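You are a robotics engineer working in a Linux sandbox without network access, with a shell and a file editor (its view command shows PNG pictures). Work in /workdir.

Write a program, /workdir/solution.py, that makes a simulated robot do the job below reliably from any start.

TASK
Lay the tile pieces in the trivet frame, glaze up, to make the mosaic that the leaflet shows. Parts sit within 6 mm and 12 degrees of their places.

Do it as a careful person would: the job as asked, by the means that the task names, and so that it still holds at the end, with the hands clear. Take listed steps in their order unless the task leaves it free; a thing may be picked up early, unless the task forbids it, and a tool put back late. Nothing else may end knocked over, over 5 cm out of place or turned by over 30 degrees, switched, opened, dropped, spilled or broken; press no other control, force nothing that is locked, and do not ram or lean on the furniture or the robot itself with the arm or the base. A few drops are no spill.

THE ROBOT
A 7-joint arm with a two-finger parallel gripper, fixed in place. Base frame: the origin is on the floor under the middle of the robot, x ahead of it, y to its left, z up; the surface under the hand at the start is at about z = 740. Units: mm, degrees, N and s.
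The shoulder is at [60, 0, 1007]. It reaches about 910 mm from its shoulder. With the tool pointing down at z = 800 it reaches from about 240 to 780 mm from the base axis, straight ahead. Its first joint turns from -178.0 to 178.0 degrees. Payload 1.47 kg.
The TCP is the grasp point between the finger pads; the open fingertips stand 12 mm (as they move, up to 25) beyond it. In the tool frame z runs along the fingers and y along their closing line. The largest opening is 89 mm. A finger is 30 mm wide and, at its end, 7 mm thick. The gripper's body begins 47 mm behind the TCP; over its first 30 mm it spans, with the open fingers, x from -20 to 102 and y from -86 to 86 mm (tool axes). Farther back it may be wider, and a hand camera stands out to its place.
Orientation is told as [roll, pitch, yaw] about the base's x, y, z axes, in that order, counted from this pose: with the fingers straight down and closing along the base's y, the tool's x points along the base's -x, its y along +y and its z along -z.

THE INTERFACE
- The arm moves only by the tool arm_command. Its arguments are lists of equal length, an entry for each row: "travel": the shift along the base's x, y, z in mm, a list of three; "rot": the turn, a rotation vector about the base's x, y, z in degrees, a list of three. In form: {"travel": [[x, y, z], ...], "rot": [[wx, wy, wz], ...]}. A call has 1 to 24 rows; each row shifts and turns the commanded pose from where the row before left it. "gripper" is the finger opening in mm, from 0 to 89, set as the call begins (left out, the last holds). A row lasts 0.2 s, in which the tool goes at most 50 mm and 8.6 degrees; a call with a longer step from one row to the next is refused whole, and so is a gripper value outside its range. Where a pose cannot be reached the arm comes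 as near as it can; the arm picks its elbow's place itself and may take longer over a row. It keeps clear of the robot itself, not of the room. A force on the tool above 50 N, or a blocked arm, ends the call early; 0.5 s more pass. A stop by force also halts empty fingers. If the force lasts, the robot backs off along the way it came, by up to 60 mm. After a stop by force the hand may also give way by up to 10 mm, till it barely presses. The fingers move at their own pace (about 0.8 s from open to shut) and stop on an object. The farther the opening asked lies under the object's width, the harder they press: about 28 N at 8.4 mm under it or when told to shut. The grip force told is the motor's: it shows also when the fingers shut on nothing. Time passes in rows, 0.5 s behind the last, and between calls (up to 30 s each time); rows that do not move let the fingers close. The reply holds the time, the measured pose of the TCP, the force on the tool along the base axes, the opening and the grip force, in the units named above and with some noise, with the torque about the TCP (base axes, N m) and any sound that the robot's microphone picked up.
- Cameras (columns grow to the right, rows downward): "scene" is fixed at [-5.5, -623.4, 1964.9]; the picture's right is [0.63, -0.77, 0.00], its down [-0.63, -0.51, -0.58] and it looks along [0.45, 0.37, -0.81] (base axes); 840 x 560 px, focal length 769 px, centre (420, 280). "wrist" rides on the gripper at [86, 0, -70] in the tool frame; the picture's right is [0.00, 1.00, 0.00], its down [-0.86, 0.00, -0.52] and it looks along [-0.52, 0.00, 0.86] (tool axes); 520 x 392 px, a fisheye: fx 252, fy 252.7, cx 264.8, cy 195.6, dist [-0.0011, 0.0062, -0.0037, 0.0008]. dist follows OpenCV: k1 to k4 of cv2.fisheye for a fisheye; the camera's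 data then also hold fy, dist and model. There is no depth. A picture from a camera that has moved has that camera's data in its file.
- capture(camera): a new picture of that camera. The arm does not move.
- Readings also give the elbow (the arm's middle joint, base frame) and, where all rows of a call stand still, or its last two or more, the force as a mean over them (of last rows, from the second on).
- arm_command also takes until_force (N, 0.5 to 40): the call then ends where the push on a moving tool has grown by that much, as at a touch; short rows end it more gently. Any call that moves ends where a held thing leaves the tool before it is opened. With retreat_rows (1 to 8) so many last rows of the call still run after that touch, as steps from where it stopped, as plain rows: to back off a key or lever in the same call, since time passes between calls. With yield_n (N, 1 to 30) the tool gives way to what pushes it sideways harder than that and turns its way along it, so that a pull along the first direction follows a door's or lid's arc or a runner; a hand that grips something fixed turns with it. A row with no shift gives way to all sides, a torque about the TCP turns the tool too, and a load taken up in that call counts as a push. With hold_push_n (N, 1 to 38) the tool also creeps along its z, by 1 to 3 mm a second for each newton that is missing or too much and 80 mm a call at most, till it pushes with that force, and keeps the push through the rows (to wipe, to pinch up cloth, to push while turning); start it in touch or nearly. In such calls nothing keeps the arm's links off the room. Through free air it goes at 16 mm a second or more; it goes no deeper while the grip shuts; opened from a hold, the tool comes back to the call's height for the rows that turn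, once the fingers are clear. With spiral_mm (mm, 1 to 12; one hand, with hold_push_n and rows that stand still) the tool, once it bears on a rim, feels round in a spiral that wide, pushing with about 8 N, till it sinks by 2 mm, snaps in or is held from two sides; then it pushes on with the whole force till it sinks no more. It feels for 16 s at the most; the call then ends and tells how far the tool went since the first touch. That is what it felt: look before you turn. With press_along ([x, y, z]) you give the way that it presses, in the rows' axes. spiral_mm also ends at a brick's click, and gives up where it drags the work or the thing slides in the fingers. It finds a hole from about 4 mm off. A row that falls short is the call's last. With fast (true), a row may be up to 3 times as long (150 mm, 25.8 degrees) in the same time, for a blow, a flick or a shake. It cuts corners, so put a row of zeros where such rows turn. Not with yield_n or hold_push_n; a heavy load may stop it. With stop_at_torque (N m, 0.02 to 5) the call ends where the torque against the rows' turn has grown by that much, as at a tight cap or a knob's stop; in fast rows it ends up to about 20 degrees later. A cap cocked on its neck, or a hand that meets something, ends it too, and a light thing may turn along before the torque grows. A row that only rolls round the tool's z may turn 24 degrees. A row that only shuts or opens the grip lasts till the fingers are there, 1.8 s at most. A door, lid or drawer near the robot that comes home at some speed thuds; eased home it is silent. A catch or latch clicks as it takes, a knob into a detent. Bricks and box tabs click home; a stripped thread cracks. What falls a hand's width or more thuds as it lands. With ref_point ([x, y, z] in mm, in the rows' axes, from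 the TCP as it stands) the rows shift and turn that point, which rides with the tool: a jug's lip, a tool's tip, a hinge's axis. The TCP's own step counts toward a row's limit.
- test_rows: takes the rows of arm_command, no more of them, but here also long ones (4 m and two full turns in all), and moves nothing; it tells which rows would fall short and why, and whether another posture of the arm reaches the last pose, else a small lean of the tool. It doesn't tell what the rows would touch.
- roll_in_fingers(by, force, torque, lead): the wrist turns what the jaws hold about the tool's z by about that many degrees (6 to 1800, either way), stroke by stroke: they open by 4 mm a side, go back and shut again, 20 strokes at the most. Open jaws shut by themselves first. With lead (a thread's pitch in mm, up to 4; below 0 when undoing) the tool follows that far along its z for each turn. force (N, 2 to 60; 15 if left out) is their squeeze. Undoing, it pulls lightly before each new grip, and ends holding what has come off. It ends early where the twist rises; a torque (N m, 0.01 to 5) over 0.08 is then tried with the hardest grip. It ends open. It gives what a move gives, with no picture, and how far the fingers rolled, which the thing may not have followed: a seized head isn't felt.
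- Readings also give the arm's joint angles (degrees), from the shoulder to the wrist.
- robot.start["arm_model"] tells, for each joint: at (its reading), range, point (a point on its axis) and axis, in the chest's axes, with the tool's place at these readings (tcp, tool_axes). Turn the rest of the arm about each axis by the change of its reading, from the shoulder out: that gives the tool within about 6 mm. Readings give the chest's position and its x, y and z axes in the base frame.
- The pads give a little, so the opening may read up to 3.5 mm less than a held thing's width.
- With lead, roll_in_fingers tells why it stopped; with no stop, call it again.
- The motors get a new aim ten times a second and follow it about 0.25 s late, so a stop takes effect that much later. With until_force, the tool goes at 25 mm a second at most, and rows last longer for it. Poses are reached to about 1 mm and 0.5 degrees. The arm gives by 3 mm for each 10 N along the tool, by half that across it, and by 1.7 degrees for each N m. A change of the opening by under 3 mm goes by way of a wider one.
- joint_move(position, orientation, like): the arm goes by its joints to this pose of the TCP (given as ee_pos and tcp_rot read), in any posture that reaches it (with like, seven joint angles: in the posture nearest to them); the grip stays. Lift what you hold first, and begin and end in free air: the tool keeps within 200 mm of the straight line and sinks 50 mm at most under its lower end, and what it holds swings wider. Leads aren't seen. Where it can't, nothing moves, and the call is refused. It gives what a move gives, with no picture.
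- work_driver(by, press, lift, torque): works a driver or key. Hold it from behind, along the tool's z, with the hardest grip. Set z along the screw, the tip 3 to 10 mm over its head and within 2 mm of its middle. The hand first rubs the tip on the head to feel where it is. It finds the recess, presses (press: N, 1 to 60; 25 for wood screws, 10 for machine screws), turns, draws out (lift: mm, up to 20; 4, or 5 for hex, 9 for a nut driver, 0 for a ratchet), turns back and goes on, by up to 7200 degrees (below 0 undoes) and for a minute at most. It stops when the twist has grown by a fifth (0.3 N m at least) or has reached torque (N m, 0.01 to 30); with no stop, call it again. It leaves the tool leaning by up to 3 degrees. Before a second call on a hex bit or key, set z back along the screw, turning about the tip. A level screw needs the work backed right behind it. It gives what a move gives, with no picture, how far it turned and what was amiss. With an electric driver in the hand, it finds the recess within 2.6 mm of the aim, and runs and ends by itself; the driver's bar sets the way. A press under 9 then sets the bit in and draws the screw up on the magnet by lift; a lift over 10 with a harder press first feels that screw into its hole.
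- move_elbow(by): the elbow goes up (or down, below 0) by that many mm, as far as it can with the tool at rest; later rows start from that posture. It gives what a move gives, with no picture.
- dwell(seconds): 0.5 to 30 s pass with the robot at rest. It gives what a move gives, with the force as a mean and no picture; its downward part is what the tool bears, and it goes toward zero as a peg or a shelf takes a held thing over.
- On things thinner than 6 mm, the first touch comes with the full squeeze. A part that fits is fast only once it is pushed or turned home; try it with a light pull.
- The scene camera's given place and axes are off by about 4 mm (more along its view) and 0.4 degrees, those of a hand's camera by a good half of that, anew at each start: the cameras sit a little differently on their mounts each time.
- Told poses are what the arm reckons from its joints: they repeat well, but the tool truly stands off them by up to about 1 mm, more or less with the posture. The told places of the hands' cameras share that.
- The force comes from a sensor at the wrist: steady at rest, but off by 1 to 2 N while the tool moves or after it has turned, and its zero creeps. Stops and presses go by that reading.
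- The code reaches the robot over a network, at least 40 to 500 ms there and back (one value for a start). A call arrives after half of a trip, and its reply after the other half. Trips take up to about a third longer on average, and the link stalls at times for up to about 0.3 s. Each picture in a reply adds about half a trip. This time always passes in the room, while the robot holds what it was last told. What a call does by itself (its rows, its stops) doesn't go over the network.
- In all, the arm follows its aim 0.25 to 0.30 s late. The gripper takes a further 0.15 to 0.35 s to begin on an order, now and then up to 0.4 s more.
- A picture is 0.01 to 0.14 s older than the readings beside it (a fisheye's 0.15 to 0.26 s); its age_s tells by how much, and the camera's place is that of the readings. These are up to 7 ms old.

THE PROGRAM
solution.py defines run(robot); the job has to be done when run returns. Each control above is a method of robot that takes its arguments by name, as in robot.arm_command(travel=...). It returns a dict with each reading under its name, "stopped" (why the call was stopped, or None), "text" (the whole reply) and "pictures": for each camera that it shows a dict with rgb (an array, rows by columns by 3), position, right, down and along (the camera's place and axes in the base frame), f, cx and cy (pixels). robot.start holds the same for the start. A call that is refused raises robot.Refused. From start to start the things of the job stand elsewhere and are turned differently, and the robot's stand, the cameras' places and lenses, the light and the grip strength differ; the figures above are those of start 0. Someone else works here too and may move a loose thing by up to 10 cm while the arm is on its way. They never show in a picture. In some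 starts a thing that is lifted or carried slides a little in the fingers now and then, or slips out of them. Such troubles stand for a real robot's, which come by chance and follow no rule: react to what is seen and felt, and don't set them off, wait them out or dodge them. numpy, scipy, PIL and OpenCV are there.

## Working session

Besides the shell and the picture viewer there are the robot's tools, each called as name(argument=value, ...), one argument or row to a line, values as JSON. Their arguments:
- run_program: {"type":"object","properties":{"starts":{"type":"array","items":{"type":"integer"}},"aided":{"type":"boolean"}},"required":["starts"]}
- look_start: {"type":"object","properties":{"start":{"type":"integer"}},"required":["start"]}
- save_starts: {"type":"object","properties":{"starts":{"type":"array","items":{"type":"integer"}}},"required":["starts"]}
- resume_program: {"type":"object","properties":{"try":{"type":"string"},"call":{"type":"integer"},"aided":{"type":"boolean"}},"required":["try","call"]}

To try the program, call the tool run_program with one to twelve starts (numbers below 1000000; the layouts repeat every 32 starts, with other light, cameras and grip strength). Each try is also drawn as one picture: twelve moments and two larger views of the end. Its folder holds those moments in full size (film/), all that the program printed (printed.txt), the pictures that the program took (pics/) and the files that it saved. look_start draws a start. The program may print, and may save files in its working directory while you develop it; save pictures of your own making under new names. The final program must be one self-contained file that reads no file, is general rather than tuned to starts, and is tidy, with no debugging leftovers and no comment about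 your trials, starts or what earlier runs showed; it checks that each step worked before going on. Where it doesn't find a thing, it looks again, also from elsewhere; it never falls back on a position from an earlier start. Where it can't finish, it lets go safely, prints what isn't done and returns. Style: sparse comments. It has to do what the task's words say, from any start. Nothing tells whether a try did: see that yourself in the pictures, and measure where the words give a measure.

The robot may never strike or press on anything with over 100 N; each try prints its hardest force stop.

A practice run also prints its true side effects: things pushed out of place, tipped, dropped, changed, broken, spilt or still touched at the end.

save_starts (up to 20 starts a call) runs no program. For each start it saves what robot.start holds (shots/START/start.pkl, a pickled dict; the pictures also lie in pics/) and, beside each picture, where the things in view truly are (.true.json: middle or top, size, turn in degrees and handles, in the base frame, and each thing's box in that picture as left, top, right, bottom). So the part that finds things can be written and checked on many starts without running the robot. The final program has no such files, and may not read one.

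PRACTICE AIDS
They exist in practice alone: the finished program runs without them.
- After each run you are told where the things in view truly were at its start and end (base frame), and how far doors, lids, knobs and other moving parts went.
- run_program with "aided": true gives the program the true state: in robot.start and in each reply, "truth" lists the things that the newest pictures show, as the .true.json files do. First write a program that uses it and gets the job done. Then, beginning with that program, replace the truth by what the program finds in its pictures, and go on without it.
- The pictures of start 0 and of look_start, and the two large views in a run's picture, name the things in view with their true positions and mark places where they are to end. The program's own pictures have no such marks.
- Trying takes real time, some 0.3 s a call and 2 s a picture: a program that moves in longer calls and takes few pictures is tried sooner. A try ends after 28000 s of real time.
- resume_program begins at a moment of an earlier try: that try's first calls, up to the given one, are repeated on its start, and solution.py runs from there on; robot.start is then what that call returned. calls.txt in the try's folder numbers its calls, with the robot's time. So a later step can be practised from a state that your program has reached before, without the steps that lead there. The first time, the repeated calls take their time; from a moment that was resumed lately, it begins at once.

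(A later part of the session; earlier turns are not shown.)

```bash
cd /workdir; python3 - <<'E'
import pickle,json,numpy as np
for i in range(20):
    s=pickle.load(open(f'/workdir/shots/{i}/start.pkl','rb'))
    t=json.load(open(f'/workdir/shots/{i}/pics/000_scene.true.json'))['things']
    c=np.array([x['centre'] for x in t if 'tile' in x['name']])
    fr=[x for x in t if 'frame' in x['name']][0]
    w=s['pictures']['wrist']
    print(i,s['ee_pos'],s['tcp_rot'],s['joint angles'],s['chest position'],w['f'],w['fy'],w['cx'],w['cy'],w['rgb'].shape, np.sort(np.hypot(c[:,0]-60,c[:,1]).round())[-4:], fr['centre'],fr['yaw'],len(c))
E
cat > dev/base.py <<'E'
import numpy as np, pickle, time
from scipy.spatial.transform import Rotation as Rot
R0=np.diag([-1.,1,-1])
def rotof(r): return Rot.from_euler('xyz',r['tcp_rot'],degrees=True).as_matrix()@R0
def Rz(a): return Rot.from_euler('z',a,degrees=True).as_matrix()
def Ry(a): return Rot.from_euler('y',a,degrees=True).as_matrix()
class A:
    def __init__(s,robot):
        s.r=robot; s.last=robot.start; s.log=[]
    def go(s,p,R,step=45,**kw):
        p0=np.array(s.last['ee_pos']); Ra=rotof(s.last)
        d=np.array(p,float)-p0; w=Rot.from_matrix(R@Ra.T).as_rotvec(degrees=True)
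        n=int(max(1,np.ceil(np.linalg.norm(d)/step),np.ceil(np.linalg.norm(w)/8)))
        k=n
        while k>0:
            m=min(k,24); k-=m
            t=time.time()
            s.last=s.r.arm_command(travel=[list(d/n)]*m,rot=[list(w/n)]*m,**kw)
        print('go',np.round(p,1),'->',s.last['ee_pos'],s.last['tcp_rot'],s.last['joint angles'],s.last['stopped'],list(s.last['pictures']),s.last['time'],round(time.time()-t,2))
        return s.last
    def snap(s,name,cam='wrist'):
        r=s.r.capture(camera=cam); s.log.append((name,r)); return r
    def save(s): pickle.dump(s.log,open('log.pkl','wb'))
E
cat dev/base.py > solution.py; cat >> solution.py <<'E'
def run(robot):
    a=A(robot)
    print([x for x in dir(robot) if not x.startswith('_')])
    r=a.go([500,150,950],R0); print(r['text']); print(r.keys())
    r=a.snap('s0'); print(r['text']); print(r.keys())
    r=robot.test_rows(travel=[[200,-200,0],[200,0,-150]],rot=[[0,0,0],[0,0,0]]); print(r)
    for p,t in (([620,-60,950],0),([700,-90,900],15),([780,-90,900],25),([830,-150,860],25),([850,-170,830],20),([830,-90,930],30),([830,-180,930],30),([830,0,930],30)):
        a.go(p,Rz(10)@Ry(-t)@R0); a.snap('leaf')
    a.save()
E
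```

```text
0 [465.8, 261.1, 987.8] [0.0, 0.0, 0.1] [25.5, 1.7, 7.3, 111.5, -0.2, 66.8, -147.2] [-0.1, 0.3, 1007.1] 252.0 252.7 264.8 195.6 (392, 520, 3) [751. 764. 788. 846.] [675.0, -90.0, 749.0] -90.0 14
1 [418.6, 331.5, 1049.0] [0.0, 0.0, 0.0] [41.0, 1.7, 1.8, 101.4, -0.1, 76.8, -137.2] [-0.0, -0.0, 1006.9] 252.0 252.7 264.8 195.6 (392, 520, 3) [655. 679. 687. 777.] [550.0, 61.0, 749.0] -71.0 14
2 [404.1, 250.7, 1058.8] [-0.1, -0.1, 0.0] [41.6, -10.5, -5.0, 113.0, -1.1, 77.4, -143.0] [0.2, 0.0, 1007.1] 252.0 252.7 264.8 195.6 (392, 520, 3) [699. 730. 736. 827.] [625.0, -40.0, 749.0] -90.0 14
3 [450.9, 286.9, 1027.3] [0.0, -0.1, 0.0] [33.8, 1.1, 2.5, 105.7, -0.1, 73.0, -143.7] [0.2, 0.1, 1006.8] 252.0 252.7 264.8 195.6 (392, 520, 3) [677. 681. 688. 802.] [587.0, -73.0, 749.0] -178.0 14
4 [442.8, 298.4, 1032.6] [0.0, 0.0, 0.0] [35.6, 1.2, 2.4, 104.6, -0.1, 74.1, -142.0] [-0.1, -0.0, 1007.1] 252.0 252.7 264.8 195.6 (392, 520, 3) [711. 716. 717. 742.] [611.0, -53.0, 749.0] -88.0 14
5 [433.2, 143.9, 1066.7] [0.1, 0.0, -0.2] [93.4, -33.1, -55.1, 115.0, -26.6, 85.8, -134.5] [0.1, -0.1, 1006.7] 252.0 252.7 264.8 195.6 (392, 520, 3) [720. 747. 802. 850.] [608.0, -231.0, 749.0] -84.0 14
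6 [340.5, 151.6, 1080.6] [0.0, 0.0, 0.0] [60.3, -34.5, -22.8, 126.5, -12.7, 86.0, -137.9] [-0.1, 0.1, 1007.1] 252.0 252.7 264.8 195.6 (392, 520, 3) [747. 752. 814. 836.] [756.0, -20.0, 749.0] 173.0 14
7 [450.5, 231.1, 1079.1] [0.0, 0.0, 0.0] [30.3, -4.8, 0.3, 103.9, 0.0, 81.0, -149.4] [-0.0, 0.1, 1007.0] 252.0 252.7 264.8 195.6 (392, 520, 3) [659. 661. 686. 707.] [482.0, -12.0, 749.0] 11.0 14
8 [440.6, -141.8, 1031.7] [0.1, 0.0, 0.1] [-105.0, -44.3, 61.9, 118.1, 38.2, 87.4, 126.2] [0.1, -0.1, 1006.9] 252.0 252.7 264.8 195.6 (392, 520, 3) [693. 718. 738. 792.] [625.0, 60.0, 749.0] -90.0 14
9 [308.7, -232.8, 1013.5] [0.1, 0.1, 0.3] [-45.2, -26.7, 1.7, 134.6, 0.9, 72.2, 135.7] [-0.2, 0.1, 1006.9] 252.0 252.7 264.8 195.6 (392, 520, 3) [672. 718. 720. 727.] [643.0, 51.0, 749.0] -89.0 14
10 [276.0, 290.0, 1022.7] [0.0, 0.0, 0.2] [53.0, -22.6, 0.3, 130.0, 0.1, 72.7, -127.0] [0.0, 0.1, 1007.0] 252.0 252.7 264.8 195.6 (392, 520, 3) [617. 679. 724. 742.] [681.0, 33.0, 749.0] -102.0 14
11 [386.6, 154.2, 1058.1] [0.0, -0.1, 0.0] [74.7, -31.1, -38.1, 123.7, -18.8, 82.1, -136.5] [0.2, 0.1, 1006.9] 252.0 252.7 264.8 195.6 (392, 520, 3) [715. 743. 744. 840.] [649.0, -33.0, 749.0] 3.0 14
12 [401.1, 200.7, 1054.9] [0.0, 0.0, 0.1] [56.2, -17.6, -22.1, 119.1, -6.7, 77.5, -143.5] [0.1, 0.1, 1007.0] 252.0 252.7 264.8 195.6 (392, 520, 3) [720. 739. 740. 772.] [629.0, 151.0, 749.0] -92.0 14
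13 [380.6, 264.0, 1081.6] [0.0, 0.0, 0.0] [42.9, -12.4, -3.0, 111.2, -0.7, 81.1, -139.9] [-0.1, -0.0, 1007.0] 252.0 252.7 264.8 195.6 (392, 520, 3) [712. 713. 758. 857.] [628.0, 64.0, 749.0] -92.0 14
14 [369.9, -349.4, 994.1] [0.1, 0.0, 0.1] [-46.6, -1.4, -1.9, 114.1, 0.0, 67.4, 131.4] [-0.1, -0.1, 1007.0] 252.0 252.7 264.8 195.6 (392, 520, 3) [696. 720. 818. 825.] [544.0, -38.0, 749.0] -94.0 14
15 [389.0, -45.7, 1084.6] [0.0, 0.0, 0.1] [-81.5, -50.6, 45.0, 121.6, 33.5, 97.6, 135.9] [-0.1, 0.1, 1006.9] 252.0 252.7 264.8 195.6 (392, 520, 3) [687. 712. 757. 774.] [597.0, 28.0, 749.0] -91.0 14
16 [243.9, 276.8, 1084.9] [0.0, 0.0, 0.0] [56.0, -28.2, 0.3, 124.2, 0.1, 84.1, -123.7] [-0.1, -0.1, 1007.0] 252.0 252.7 264.8 195.6 (392, 520, 3) [713. 714. 726. 735.] [614.0, 30.0, 749.0] -92.0 14
17 [453.1, -94.5, 1061.3] [0.0, 0.0, 0.2] [-98.6, -43.8, 59.7, 113.9, 36.8, 91.6, 133.4] [0.1, -0.1, 1007.0] 252.0 252.7 264.8 195.6 (392, 520, 3) [742. 743. 767. 785.] [675.0, 110.0, 749.0] -90.0 14
18 [423.6, -187.0, 1028.1] [0.0, 0.1, 0.1] [-40.0, -13.7, 11.5, 121.0, 2.8, 72.6, 150.3] [-0.1, -0.2, 1007.1] 252.0 252.7 264.8 195.6 (392, 520, 3) [705. 723. 731. 753.] [605.0, 75.0, 749.0] -86.0 14
19 [406.2, -346.9, 1042.7] [0.0, 0.0, 0.1] [-49.6, 2.0, 4.6, 102.1, -0.2, 75.8, 135.0] [0.0, 0.1, 1007.0] 252.0 252.7 264.8 195.6 (392, 520, 3) [707. 726. 770. 770.] [721.0, -34.0, 749.0] -163.0 14
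```

```bash
cd /workdir; python3 - <<'E'
import pickle,numpy as np
def ray(c,u,v):
    d=c['along']+c['right']*(u-c['cx'])/c['f']+c['down']*(v-c['cy'])/c['f']; return c['position'],d
def onz(c,u,v,z):
    o,d=ray(c,u,v); return o+d*(z-o[2])/d[2]
for i,(bl,br,tl,tr,ex) in {0:((397,177),(557,271),(443,40),(626,133),[(245,197),(259,208),(329,154),(285,176)]),2:((478,203),(677,329),(556,36),(796,124),[(279,192),(294,208),(391,176),(327,175)])}.items():
    c=pickle.load(open(f'/workdir/shots/{i}/start.pkl','rb'))['pictures']['scene']
    a=onz(c,*bl,740);b=onz(c,*br,740); print(a,b,np.linalg.norm(a-b))
    u=(b-a)/np.linalg.norm(b-a)
    for p,q in ((tl,a),(tr,b)):
        o,d=ray(c,*p); t=((q-o)@u)/(d@u); print(o+t*d)
    print([onz(c,*e,745).round() for e in ex])
E
```

```text
[857.06712647 147.23516613 740.        ] [ 864.32226575 -261.43307928  740.        ] 408.73264104181595
[1011.15509006  149.97070933 1004.09743414]
[1031.73763939 -258.46093288  984.76380638]
[array([606., 356., 745.]), array([603., 310., 745.]), array([811., 305., 745.]), array([702., 333., 745.])]
[822.62664569 167.29736658 740.        ] [ 827.93764131 -252.23371756  740.        ] 419.5646996983756
[ 973.56546825  169.20815568 1000.36891136]
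[ 979.98703805 -250.30886929 1002.70387881]
[array([559., 399., 745.]), array([554., 335., 745.]), array([750., 328., 745.]), array([658., 401., 745.])]
```

```bash
cd /workdir; cat dev/base.py > solution.py; cat >> solution.py <<'E'
def run(robot):
    a=A(robot)
    print([x for x in dir(robot) if not x.startswith('_')])
    r=a.go([500,150,950],Rz(-20)@R0); print(r['text']); print(r.keys())
    r=a.snap('s0'); print(r['text']); print(r.keys())
    r=robot.test_rows(travel=[[200,-200,0],[200,0,-150]],rot=[[0,0,0],[0,0,0]]); print(r)
    for p,t,y in (([620,-60,950],0,-25),([700,-90,900],15,-25),([780,-120,900],25,-25),([840,-165,850],29,-25),([850,-185,845],29,-25),([845,-150,850],25,-35),([835,-190,930],35,-25),([835,-90,930],35,-20),([835,10,930],35,-15),([835,100,930],35,-10),([840,60,850],29,-10)):
        a.go(p,Ry(-t)@Rz(y)@R0); a.snap('leaf')
    a.go([700,0,900],Rz(-25)@R0)
    for y in (-30,-90,-150,-210,-270):
        a.go(np.array([675,-90,830])+Rz(y)@[30,0,0],Rz(y)@R0); a.snap('frame')
    a.save()
E
```

```text
(no output)
```

run_program(
  starts=[0],
)

```text
start 0: the program ran to its end; ended at 34 s after 36 calls; force stops 0; side effects: none; picture: runs/004_start0/film.png
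truly, at the start (base frame, mm): trivet frame middle [675.0, -90.0, 749.0], turned -90.0 degrees; small tile piece middle [548.0, -176.0, 745.0], turned -61.0 degrees; small tile piece middle [770.0, -460.0, 745.0], turned 113.0 degrees; small tile piece middle [477.0, -120.0, 745.0], turned 113.0 degrees; small tile piece middle [742.0, 61.0, 745.0], turned 72.0 degrees; small tile piece middle [809.0, -153.0, 745.0], turned 50.0 degrees; small tile piece middle [521.0, -28.0, 745.0], turned -83.0 degrees; small tile piece middle [807.0, -75.0, 745.0], turned -107.0 degrees; large tile piece middle [548.0, 184.0, 745.0], turned -87.0 degrees; large tile piece middle [644.0, -354.0, 745.0], turned -88.0 degrees; large tile piece middle [802.0, -264.0, 745.0], turned 39.0 degrees; large tile piece middle [657.0, 96.0, 745.0], turned -35.0 degrees; large tile piece middle [709.0, 230.0, 745.0], turned -135.0 degrees; large tile piece middle [507.0, -374.0, 745.0], turned -109.0 degrees; large tile piece middle [679.0, -243.0, 745.0], turned 94.0 degrees; knurled valve nut middle [565.0, 325.0, 747.0], turned -90.0 degrees
truly, at the end (base frame, mm): trivet frame middle [675.0, -90.0, 749.0], turned -90.0 degrees; small tile piece middle [548.0, -176.0, 745.0], turned -61.0 degrees; small tile piece middle [770.0, -460.0, 745.0], turned 113.0 degrees; small tile piece middle [477.0, -120.0, 745.0], turned 113.0 degrees; small tile piece middle [742.0, 61.0, 745.0], turned 72.0 degrees; small tile piece middle [809.0, -153.0, 745.0], turned 50.0 degrees; small tile piece middle [521.0, -28.0, 745.0], turned -83.0 degrees; small tile piece middle [807.0, -75.0, 745.0], turned -107.0 degrees; large tile piece middle [548.0, 184.0, 745.0], turned -87.0 degrees; large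 tile piece middle [644.0, -354.0, 745.0], turned -88.0 degrees; large tile piece middle [802.0, -264.0, 745.0], turned 39.0 degrees; large tile piece middle [657.0, 96.0, 745.0], turned -35.0 degrees; large tile piece middle [709.0, 230.0, 745.0], turned -135.0 degrees; large tile piece middle [507.0, -374.0, 745.0], turned -109.0 degrees; large tile piece middle [679.0, -243.0, 745.0], turned 94.0 degrees; leaflet middle [962.0, -62.0, 873.0], turned -90.0 degrees
pictures'])
{'stopped': None, 'text': 'would fall short: row 2 (row 2: the arm is stretched; short by 164.0 mm and 0.0 degrees; no clear posture reaches the last pose from here)', 'would fall short': 'row 2 (row 2: the arm is stretched; short by 164.0 mm and 0.0 degrees; no clear posture reaches the last pose from here)', 'pictures': {}}
go [620 -60 950] -> [619.9, -60.4, 950.2] [-0.3, 0.1, -24.9] [2.1, 19.0, -9.5, 95.4, 3.1, 66.1, -163.3] None [] 4.1 1.09
go [700 -90 900] -> [699.7, -90.1, 899.0] [6.5, -13.6, -25.7] [-2.2, 27.6, -7.4, 96.2, 8.5, 41.9, -169.0] None [] 5.6 0.75
go [ 780 -120  900] -> [779.9, -119.5, 900.6] [11.1, -22.2, -27.4] [-10.3, 38.9, 0.0, 81.7, 7.3, 35.2, -170.1] None [] 6.9 0.68
go [ 840 -165  850] -> [840.3, -165.1, 849.8] [13.4, -26.2, -28.0] [-19.3, 57.6, 10.6, 60.8, -2.2, 33.8, -169.3] None [] 8.3 0.75
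go [ 850 -185  845] -> [850.7, -185.2, 845.0] [13.3, -26.2, -28.2] [-19.9, 63.0, 10.9, 51.8, -2.2, 37.5, -170.8] None [] 9.3 0.51
go [ 845 -150  850] -> [844.1, -149.8, 849.6] [15.0, -20.6, -37.8] [-15.6, 60.6, 7.5, 53.0, -1.6, 41.9, -157.3] None [] 10.6 0.6
go [ 835 -190  930] -> [835.5, -190.5, 929.7] [16.0, -31.0, -29.5] [-25.4, 49.8, 16.5, 65.2, -4.5, 32.9, -170.3] None [] 12.7 1.18
go [835 -90 930] -> [834.9, -91.3, 930.6] [13.5, -32.8, -24.0] [-19.6, 44.6, 17.2, 75.0, -12.6, 27.2, -161.5] None [] 14.0 0.62
go [835  10 930] -> [835.1, 9.8, 928.7] [10.6, -33.5, -18.1] [-9.8, 43.0, 14.2, 77.1, -18.1, 26.6, -153.7] None [] 16.1 0.86
go [835 100 930] -> [835.0, 100.6, 929.8] [6.7, -34.6, -11.9] [0.1, 44.3, 11.2, 73.9, -23.6, 28.9, -147.2] None [] 17.6 0.67
go [840  60 850] -> [839.5, 61.4, 851.0] [5.4, -28.4, -11.5] [-3.7, 53.3, 13.0, 68.5, -22.0, 31.4, -152.3] None [] 19.5 0.89
go [700   0 900] -> [700.1, -1.0, 900.3] [0.4, 0.0, -25.1] [-10.3, 37.7, 14.5, 76.0, -9.2, 67.2, -150.1] None [] 21.3 0.88
go [ 701. -105.  830.] -> [701.1, -103.8, 830.2] [-0.3, 0.1, -29.7] [-17.3, 44.0, 11.7, 76.8, -9.6, 60.3, -154.3] None [] 23.3 1.24
go [ 675. -120.  830.] -> [675.0, -120.9, 830.0] [-0.1, 0.0, -90.1] [-12.0, 38.6, 1.1, 85.2, -0.9, 56.3, -100.5] None [] 26.4 1.25
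go [ 649. -105.  830.] -> [649.3, -105.1, 830.5] [0.0, 0.0, -150.2] [-0.8, 33.5, -11.2, 94.4, 7.7, 52.8, -44.7] None [] 28.9 1.17
go [649. -75. 830.] -> [649.1, -74.6, 829.6] [0.0, 0.0, 149.8] [10.3, 34.1, -21.2, 95.5, 14.7, 53.1, 13.8] None [] 31.2 1.02
go [675. -60. 830.] -> [675.4, -60.1, 829.6] [0.2, 0.1, 90.3] [18.8, 41.7, -32.0, 87.1, 24.3, 58.5, 70.1] None [] 33.5 0.96
```

```bash
cd /workdir; ls runs/004_start0 runs/004_start0/pics; head -c 2500 runs/004_start0/printed.txt; head -20 runs/004_start0/calls.txt; python3 - <<'E'
import pickle,cv2,numpy as np,glob
L=pickle.load(open(glob.glob('runs/004_start0/**/log.pkl',recursive=True)[0],'rb'))
ims=[r['pictures']['wrist']['rgb'][...,::-1] for n,r in L]
idx=[1,4,5,7,9,10,12,14,16]
cv2.imwrite('out/a.png',np.vstack([np.hstack([ims[i] for i in idx[k*3:k*3+3]]) for k in range(3)]))
E
```

```text
runs/004_start0:
calls.txt
film
film.png
log.pkl
pics
printed.txt
solution.py

runs/004_start0/pics:
000_scene.json
000_scene.png
000_wrist.json
000_wrist.png
002_wrist.json
002_wrist.png
005_wrist.json
005_wrist.png
008_wrist.json
008_wrist.png
010_wrist.json
010_wrist.png
012_wrist.json
012_wrist.png
014_wrist.json
014_wrist.png
016_wrist.json
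016_wrist.png
019_wrist.json
019_wrist.png
021_wrist.json
021_wrist.png
024_wrist.json
024_wrist.png
026_wrist.json
026_wrist.png
028_wrist.json
028_wrist.png
032_wrist.json
032_wrist.png
035_wrist.json
035_wrist.png
037_wrist.json
037_wrist.png
039_wrist.json
039_wrist.png
042_wrist.json
042_wrist.png
['Refused', 'start']
go [500 150 950] -> [500.0, 150.4, 950.6] [0.2, 0.0, -20.0] [18.2, 0.0, 0.6, 119.8, 0.2, 60.0, -141.3] None [] 2.0 1.47
time: 2.0
ee_pos: [500.0, 150.4, 950.6]
tcp_rot: [0.2, 0.0, -20.0]
ft_force: [-0.3, -0.2, -1.4]
moment: [0.03, -0.05, -0.01]
grip_width: 88.7
grip_force: 0.0
joint angles: [18.2, 0.0, 0.6, 119.8, 0.2, 60.0, -141.3]
elbow: [110.0, 17.0, 1299.9]
joints allow a turn about the tool's z of: [310.0, -30.0]
chest position: [-0.1, 0.3, 1007.1]
chest axes: [[1.0, 0.0, 0.0], [0.0, 1.0, 0.0], [0.0, 0.0, 1.0]]
dict_keys(['stopped', 'text', 'time', 'ee_pos', 'tcp_rot', 'ft_force', 'moment', 'grip_width', 'grip_force', 'joint angles', 'elbow', "joints allow a turn about the tool's z of", 'chest position', 'chest axes', 'pictures'])
taken
dict_keys(['stopped', 'text', 'taken', 'pictures'])
{'stopped': None, 'text': 'would fall short: row 2 (row 2: the arm is stretched; short by 164.0 mm and 0.0 degrees; no clear posture reaches the last pose from here)', 'would fall short': 'row 2 (row 2: the arm is stretched; short by 164.0 mm and 0.0 degrees; no clear posture reaches the last pose from here)', 'pictures': {}}
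go [620 -60 950] -> [619.9, -60.4, 950.2] [-0.3, 0.1, -24.9] [2.1, 19.0, -9.5, 95.4, 3.1, 66.1, -163.3] None [] 4.1 1.09
go [700 -90 900] -> [699.7, -90.1, 899.0] [6.5, -13.6, -25.7] [-2.2, 27.6, -7.4, 96.2, 8.5, 41.9, -169.0] None [] 5.6 0.75
go [ 780 -120  900] -> [779.9, -119.5, 900.6] [11.1, -22.2, -27.4] [-10.3, 38.9, 0.0, 81.7, 7.3, 35.2, -170.1] None [] 6.9 0.68
go [ 840 -165  850] -> [840.3, -165.1, 849.8] [13.4, -26.2, -28.0] [-19.3, 57.6, 10.6, 60.8, -2.2, 33.8, -169.3] None [] 8.3 0.75
go [ 850 -185  845] -> [850.7, -185.2, 845.0] [13.3, -26.2, -28.2] [-19.9, 63.0, 10.9, 51.8, -2.2, 37.5, -170.8] None [] 9.3 0.51
go [ 845 -150  850] -> [844.1, -149.8, 849.6] [15.0, -20.6, -37.8] [-15.6, 60.6, 7.5, 53.0, -1.6, 41.9, -157.3] None [] 10.6 0.6
go [ 835 -190  930] -> [835.5, -190.5, 929.7] [16.0, -31.0, -29.5] [-25.4, 49.8, 16.5, 65.2, -4.5, 32.9, -170.3] None [] 12.7 1.18
go [835 -90 930] -> [834.9, -91.3, 930.6] [13.5, -32.8, -24.0] [-19.6, 44.6, 17.2, 75.0, -12.6, 27.2, -161.5] None [] 14.0 0.62
go [835  10 930] -> [835.1, 9.8, 928.7] [10.6, -33.5, -18.1] [-9.8, 43.0, 14.2, 77.1, -18.1, 26.6, -153.7] None [] 16.1 0.86
go [835 100 930] -> [835.0, 100.6, 929.8] [6.7, -34.6, -11.9] [0.1, 44.3, 11.2, 73.9, -23.6, 28.9, -147.2] None [] 17.6 0.67
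go [840  60 850] -> [839.5, 61.4, 851.0] [5.4, -28.4, -11.5] [-3.7, 53.3, 13.1 2.0 s arm_command
2 2.1 s capture
3 2.2 s test_rows
4 4.1 s arm_command
5 4.2 s capture
6 5.6 s arm_command
7 5.7 s capture
8 6.9 s arm_command
9 6.9 s capture
10 8.3 s arm_command
11 8.3 s capture
12 9.3 s arm_command
13 9.4 s capture
14 10.6 s arm_command
15 10.7 s capture
16 12.7 s arm_command
17 12.8 s capture
18 14.0 s arm_command
19 14.1 s capture
20 16.1 s arm_command
```

View /workdir/out/a.png

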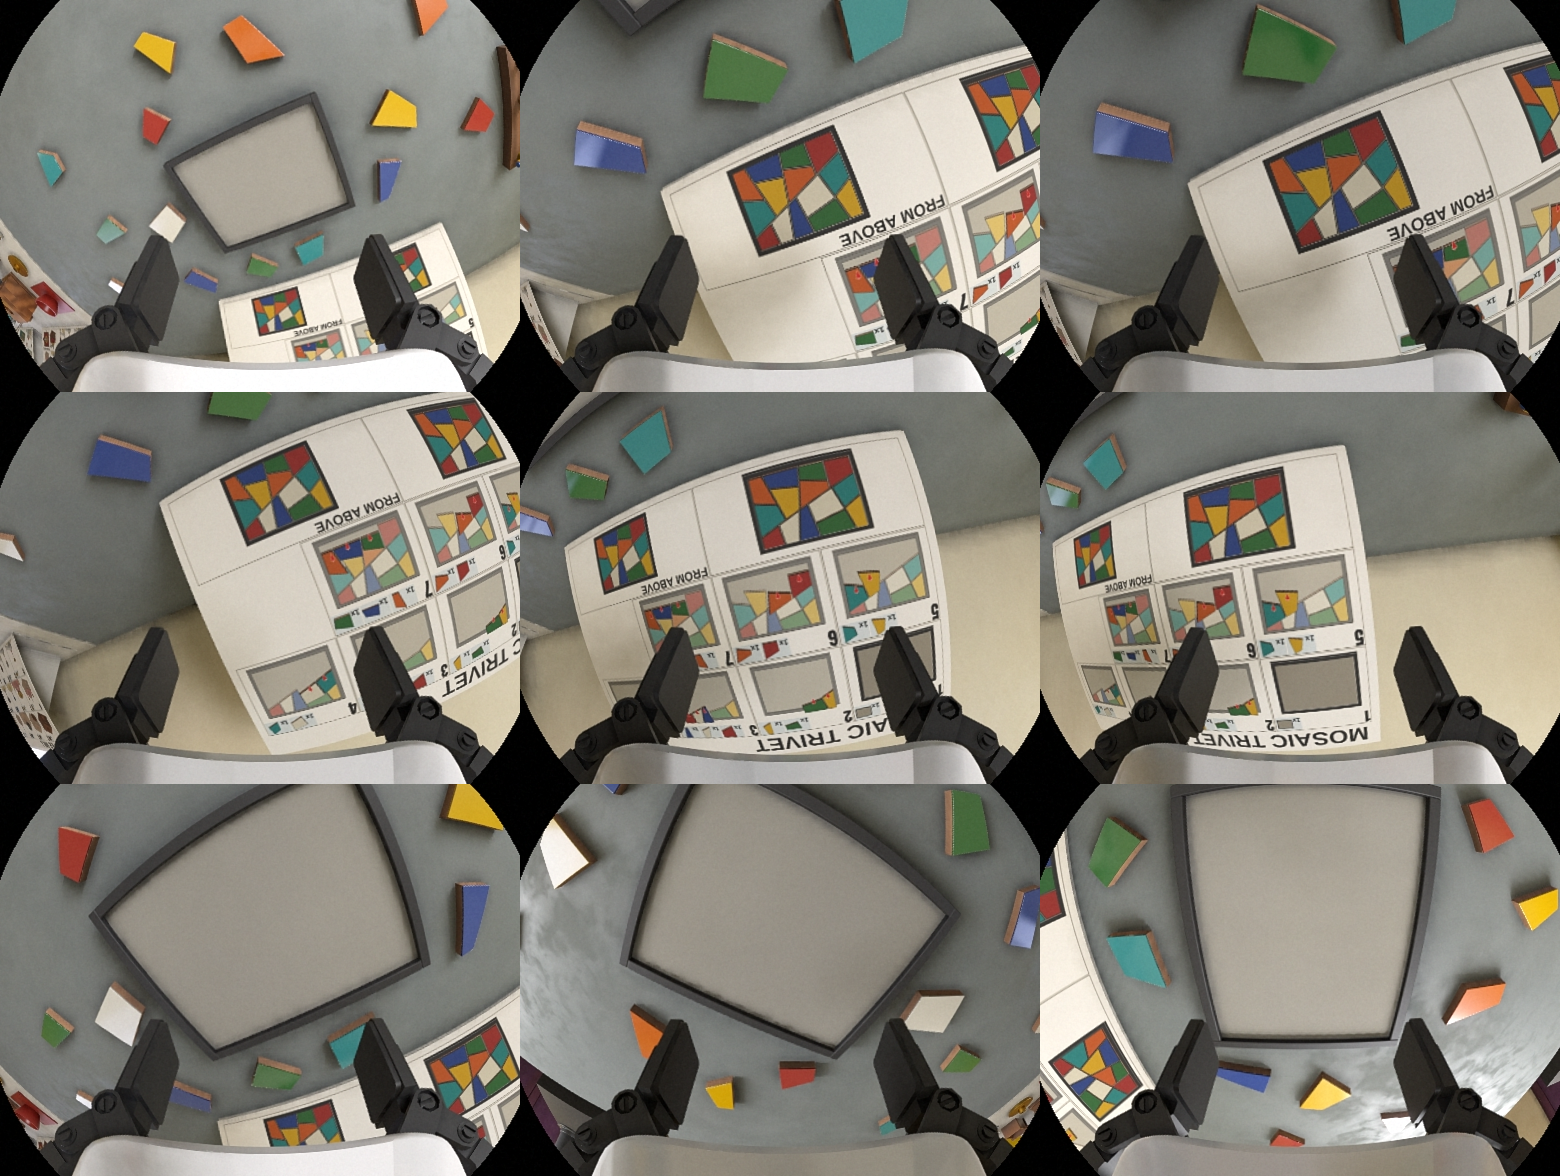

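```bash
cd /workdir; cat > dev/cam.py <<'E'
import numpy as np, cv2
class Cam:
    def __init__(s,p):
        s.o=np.array(p['position'],float); M=np.array([p['right'],p['down'],p['along']],float)
        u,_,v=np.linalg.svd(M); s.M=u@v
        s.fx=p['f']; s.fy=p.get('fy',p['f']); s.cx=p['cx']; s.cy=p['cy']; s.k=p.get('dist'); s.fish=p.get('model')=='fisheye'; s.rgb=p['rgb']
    def proj(s,P):
        q=(np.asarray(P,float)-s.o)@s.M.T
        if s.fish:
            r=np.hypot(q[...,0],q[...,1])+1e-9; t=np.arctan2(r,q[...,2]); t2=t*t; k=s.k
            g=t*(1+t2*(k[0]+t2*(k[1]+t2*(k[2]+t2*k[3]))))/r
        else: g=1/q[...,2]
        return np.stack([s.cx+s.fx*g*q[...,0],s.cy+s.fy*g*q[...,1]],-1)
    def ray(s,uv):
        uv=np.asarray(uv,float); x=(uv[...,0]-s.cx)/s.fx; y=(uv[...,1]-s.cy)/s.fy
        if s.fish:
            d=np.hypot(x,y)+1e-9; t=d.copy(); k=s.k
            for _ in range(6):
                t2=t*t; t=d/(1+t2*(k[0]+t2*(k[1]+t2*(k[2]+t2*k[3]))))
            q=np.stack([x/d*np.sin(t),y/d*np.sin(t),np.cos(t)],-1)
        else: q=np.stack([x,y,np.ones_like(x)],-1)
        return q@s.M
    def onz(s,uv,z):
        d=s.ray(uv); return s.o+d*((z-s.o[2])/d[...,2])[...,None]
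    def sample(s,P,interp=cv2.INTER_CUBIC):
        uv=s.proj(P).astype(np.float32); return cv2.remap(s.rgb,uv[...,0],uv[...,1],interp)
E
python3 - <<'E'
import pickle,cv2,numpy as np,sys
sys.path.insert(0,'dev'); from cam import *
L=pickle.load(open('runs/004_start0/log.pkl','rb'))
out=[]
for i,pts in ((4,[(240,256),(349,219),(315,125),(207,169)][::1]),(5,[(259,253),(379,207),(343,111),(223,154)])):
    c=Cam(L[i][1]['pictures']['wrist'])
    # order: TR,TL,BL,BR on the leaflet
    d=c.ray(np.array(pts,float)); n=d[:,:2]*0; q=d@c.M.T; n=q[:,:2]/q[:,2:]
    H=cv2.getPerspectiveTransform(np.float32([[98,78],[-98,78],[-98,-78],[98,-78]]),np.float32(n))
    X,Y=np.meshgrid(np.arange(-105,105,.25),np.arange(85,-85,-.25))
    h=np.stack([X,Y,np.ones_like(X)],-1)@H.T; h/=h[...,2:]
    out.append(c.sample(c.o+h@c.M))
cv2.imwrite('out/a.png',np.hstack(out)[...,::-1])
E
```

```text
(no output)
```

View /workdir/out/a.png

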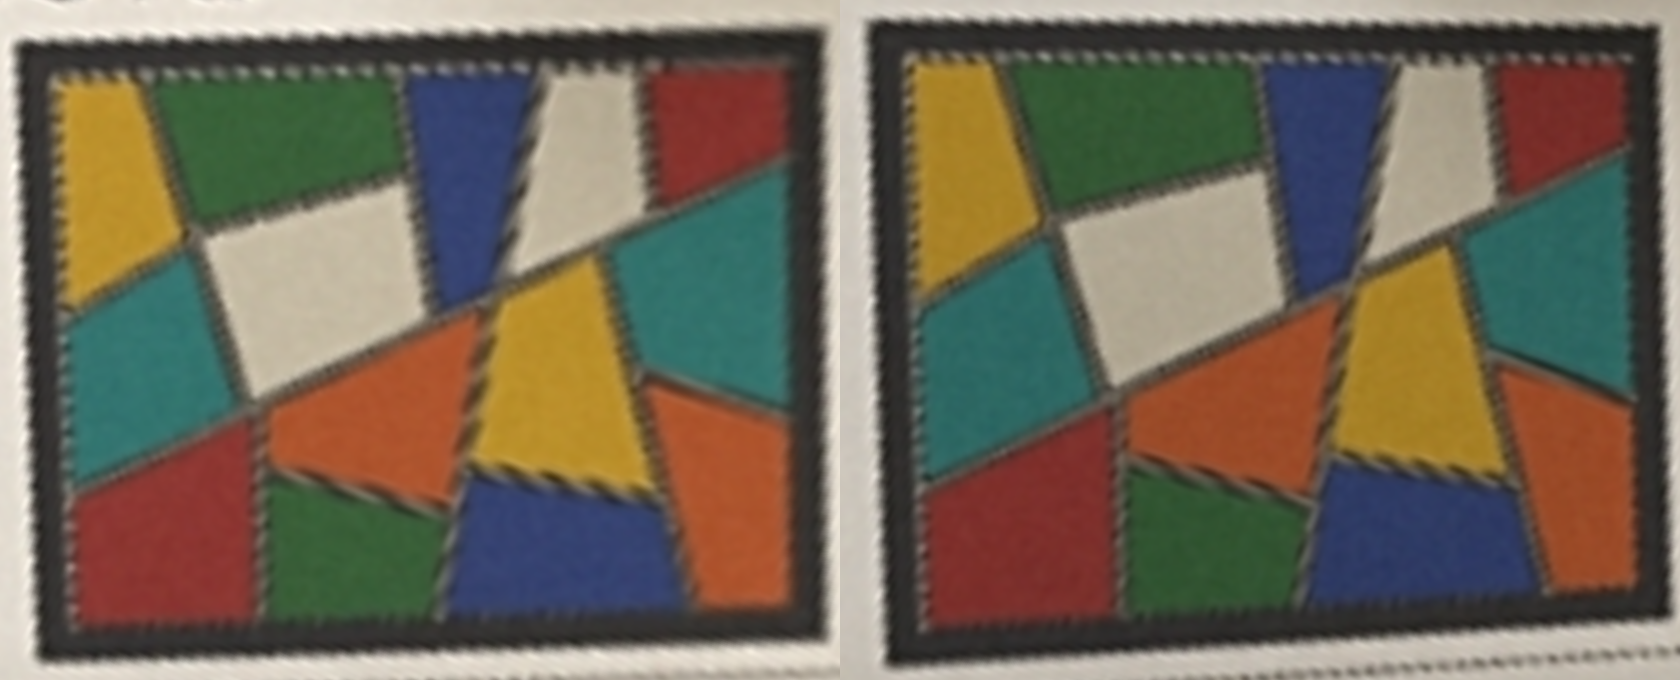

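```bash
cd /workdir; cat >> dev/base.py <<'E'
def goj(a,p,j7,tilt=0,**kw):
    # j7: wanted wrist roll; goes there by the right way round
    az=np.degrees(np.arctan2(p[1],p[0]-60))
    while True:
        cur=a.last['joint angles'][6]
        if abs(j7-cur)<120: break
        q=np.array(a.last['ee_pos']); a.go(q,Rz(-np.sign(j7-cur)*100)@rotof(a.last))
    return a.go(p,Rz(az)@Ry(-tilt)@Rz(-180-j7)@R0,**kw)
E
cat dev/base.py > solution.py; cat >> solution.py <<'E'
def run(robot):
    a=A(robot)
    T=[t for t in robot.start['truth']] if isinstance(robot.start['truth'],list) else robot.start['truth']['things']
    a.log.append(('start',robot.start))
    fr=[t for t in T if 'frame' in t['name']][0]
    fy=fr['centre'][1]
    s=np.sign(a.last['joint angles'][6])
    for y in ((250,0,-250) if s<0 else (-250,0,250)):
        goj(a,[560,y,980],s*140); a.snap('survey')
    for y in ((-250,0,250) if s<0 else (250,0,-250)):
        goj(a,[560,y,980],0,10); a.snap('survey')
    tiles=sorted([t for t in T if 'tile' in t['name']],key=lambda t:-t['centre'][1])
    for t in tiles:
        c=np.array(t['centre'],float); r=np.hypot(c[0]-60,c[1]); az=np.degrees(np.arctan2(c[1],c[0]-60))
        if r>700 or c[1]>fy+270 or c[0]>720: continue
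        q=np.array(a.last['ee_pos']); 
        if q[2]>900: goj(a,[c[0]-30,c[1],930],0)
        for j in (-90,0,90):
            R=Rz(az-180-j)@R0
            p=c-R[:,0]*(66 if j==0 else 40); p[2]=795
            goj(a,p,j); a.snap(('tile',t))
    q=np.array(a.last['ee_pos']); q[2]=900; a.go(q,rotof(a.last))
    a.save()
E
```

```text
(no output)
```

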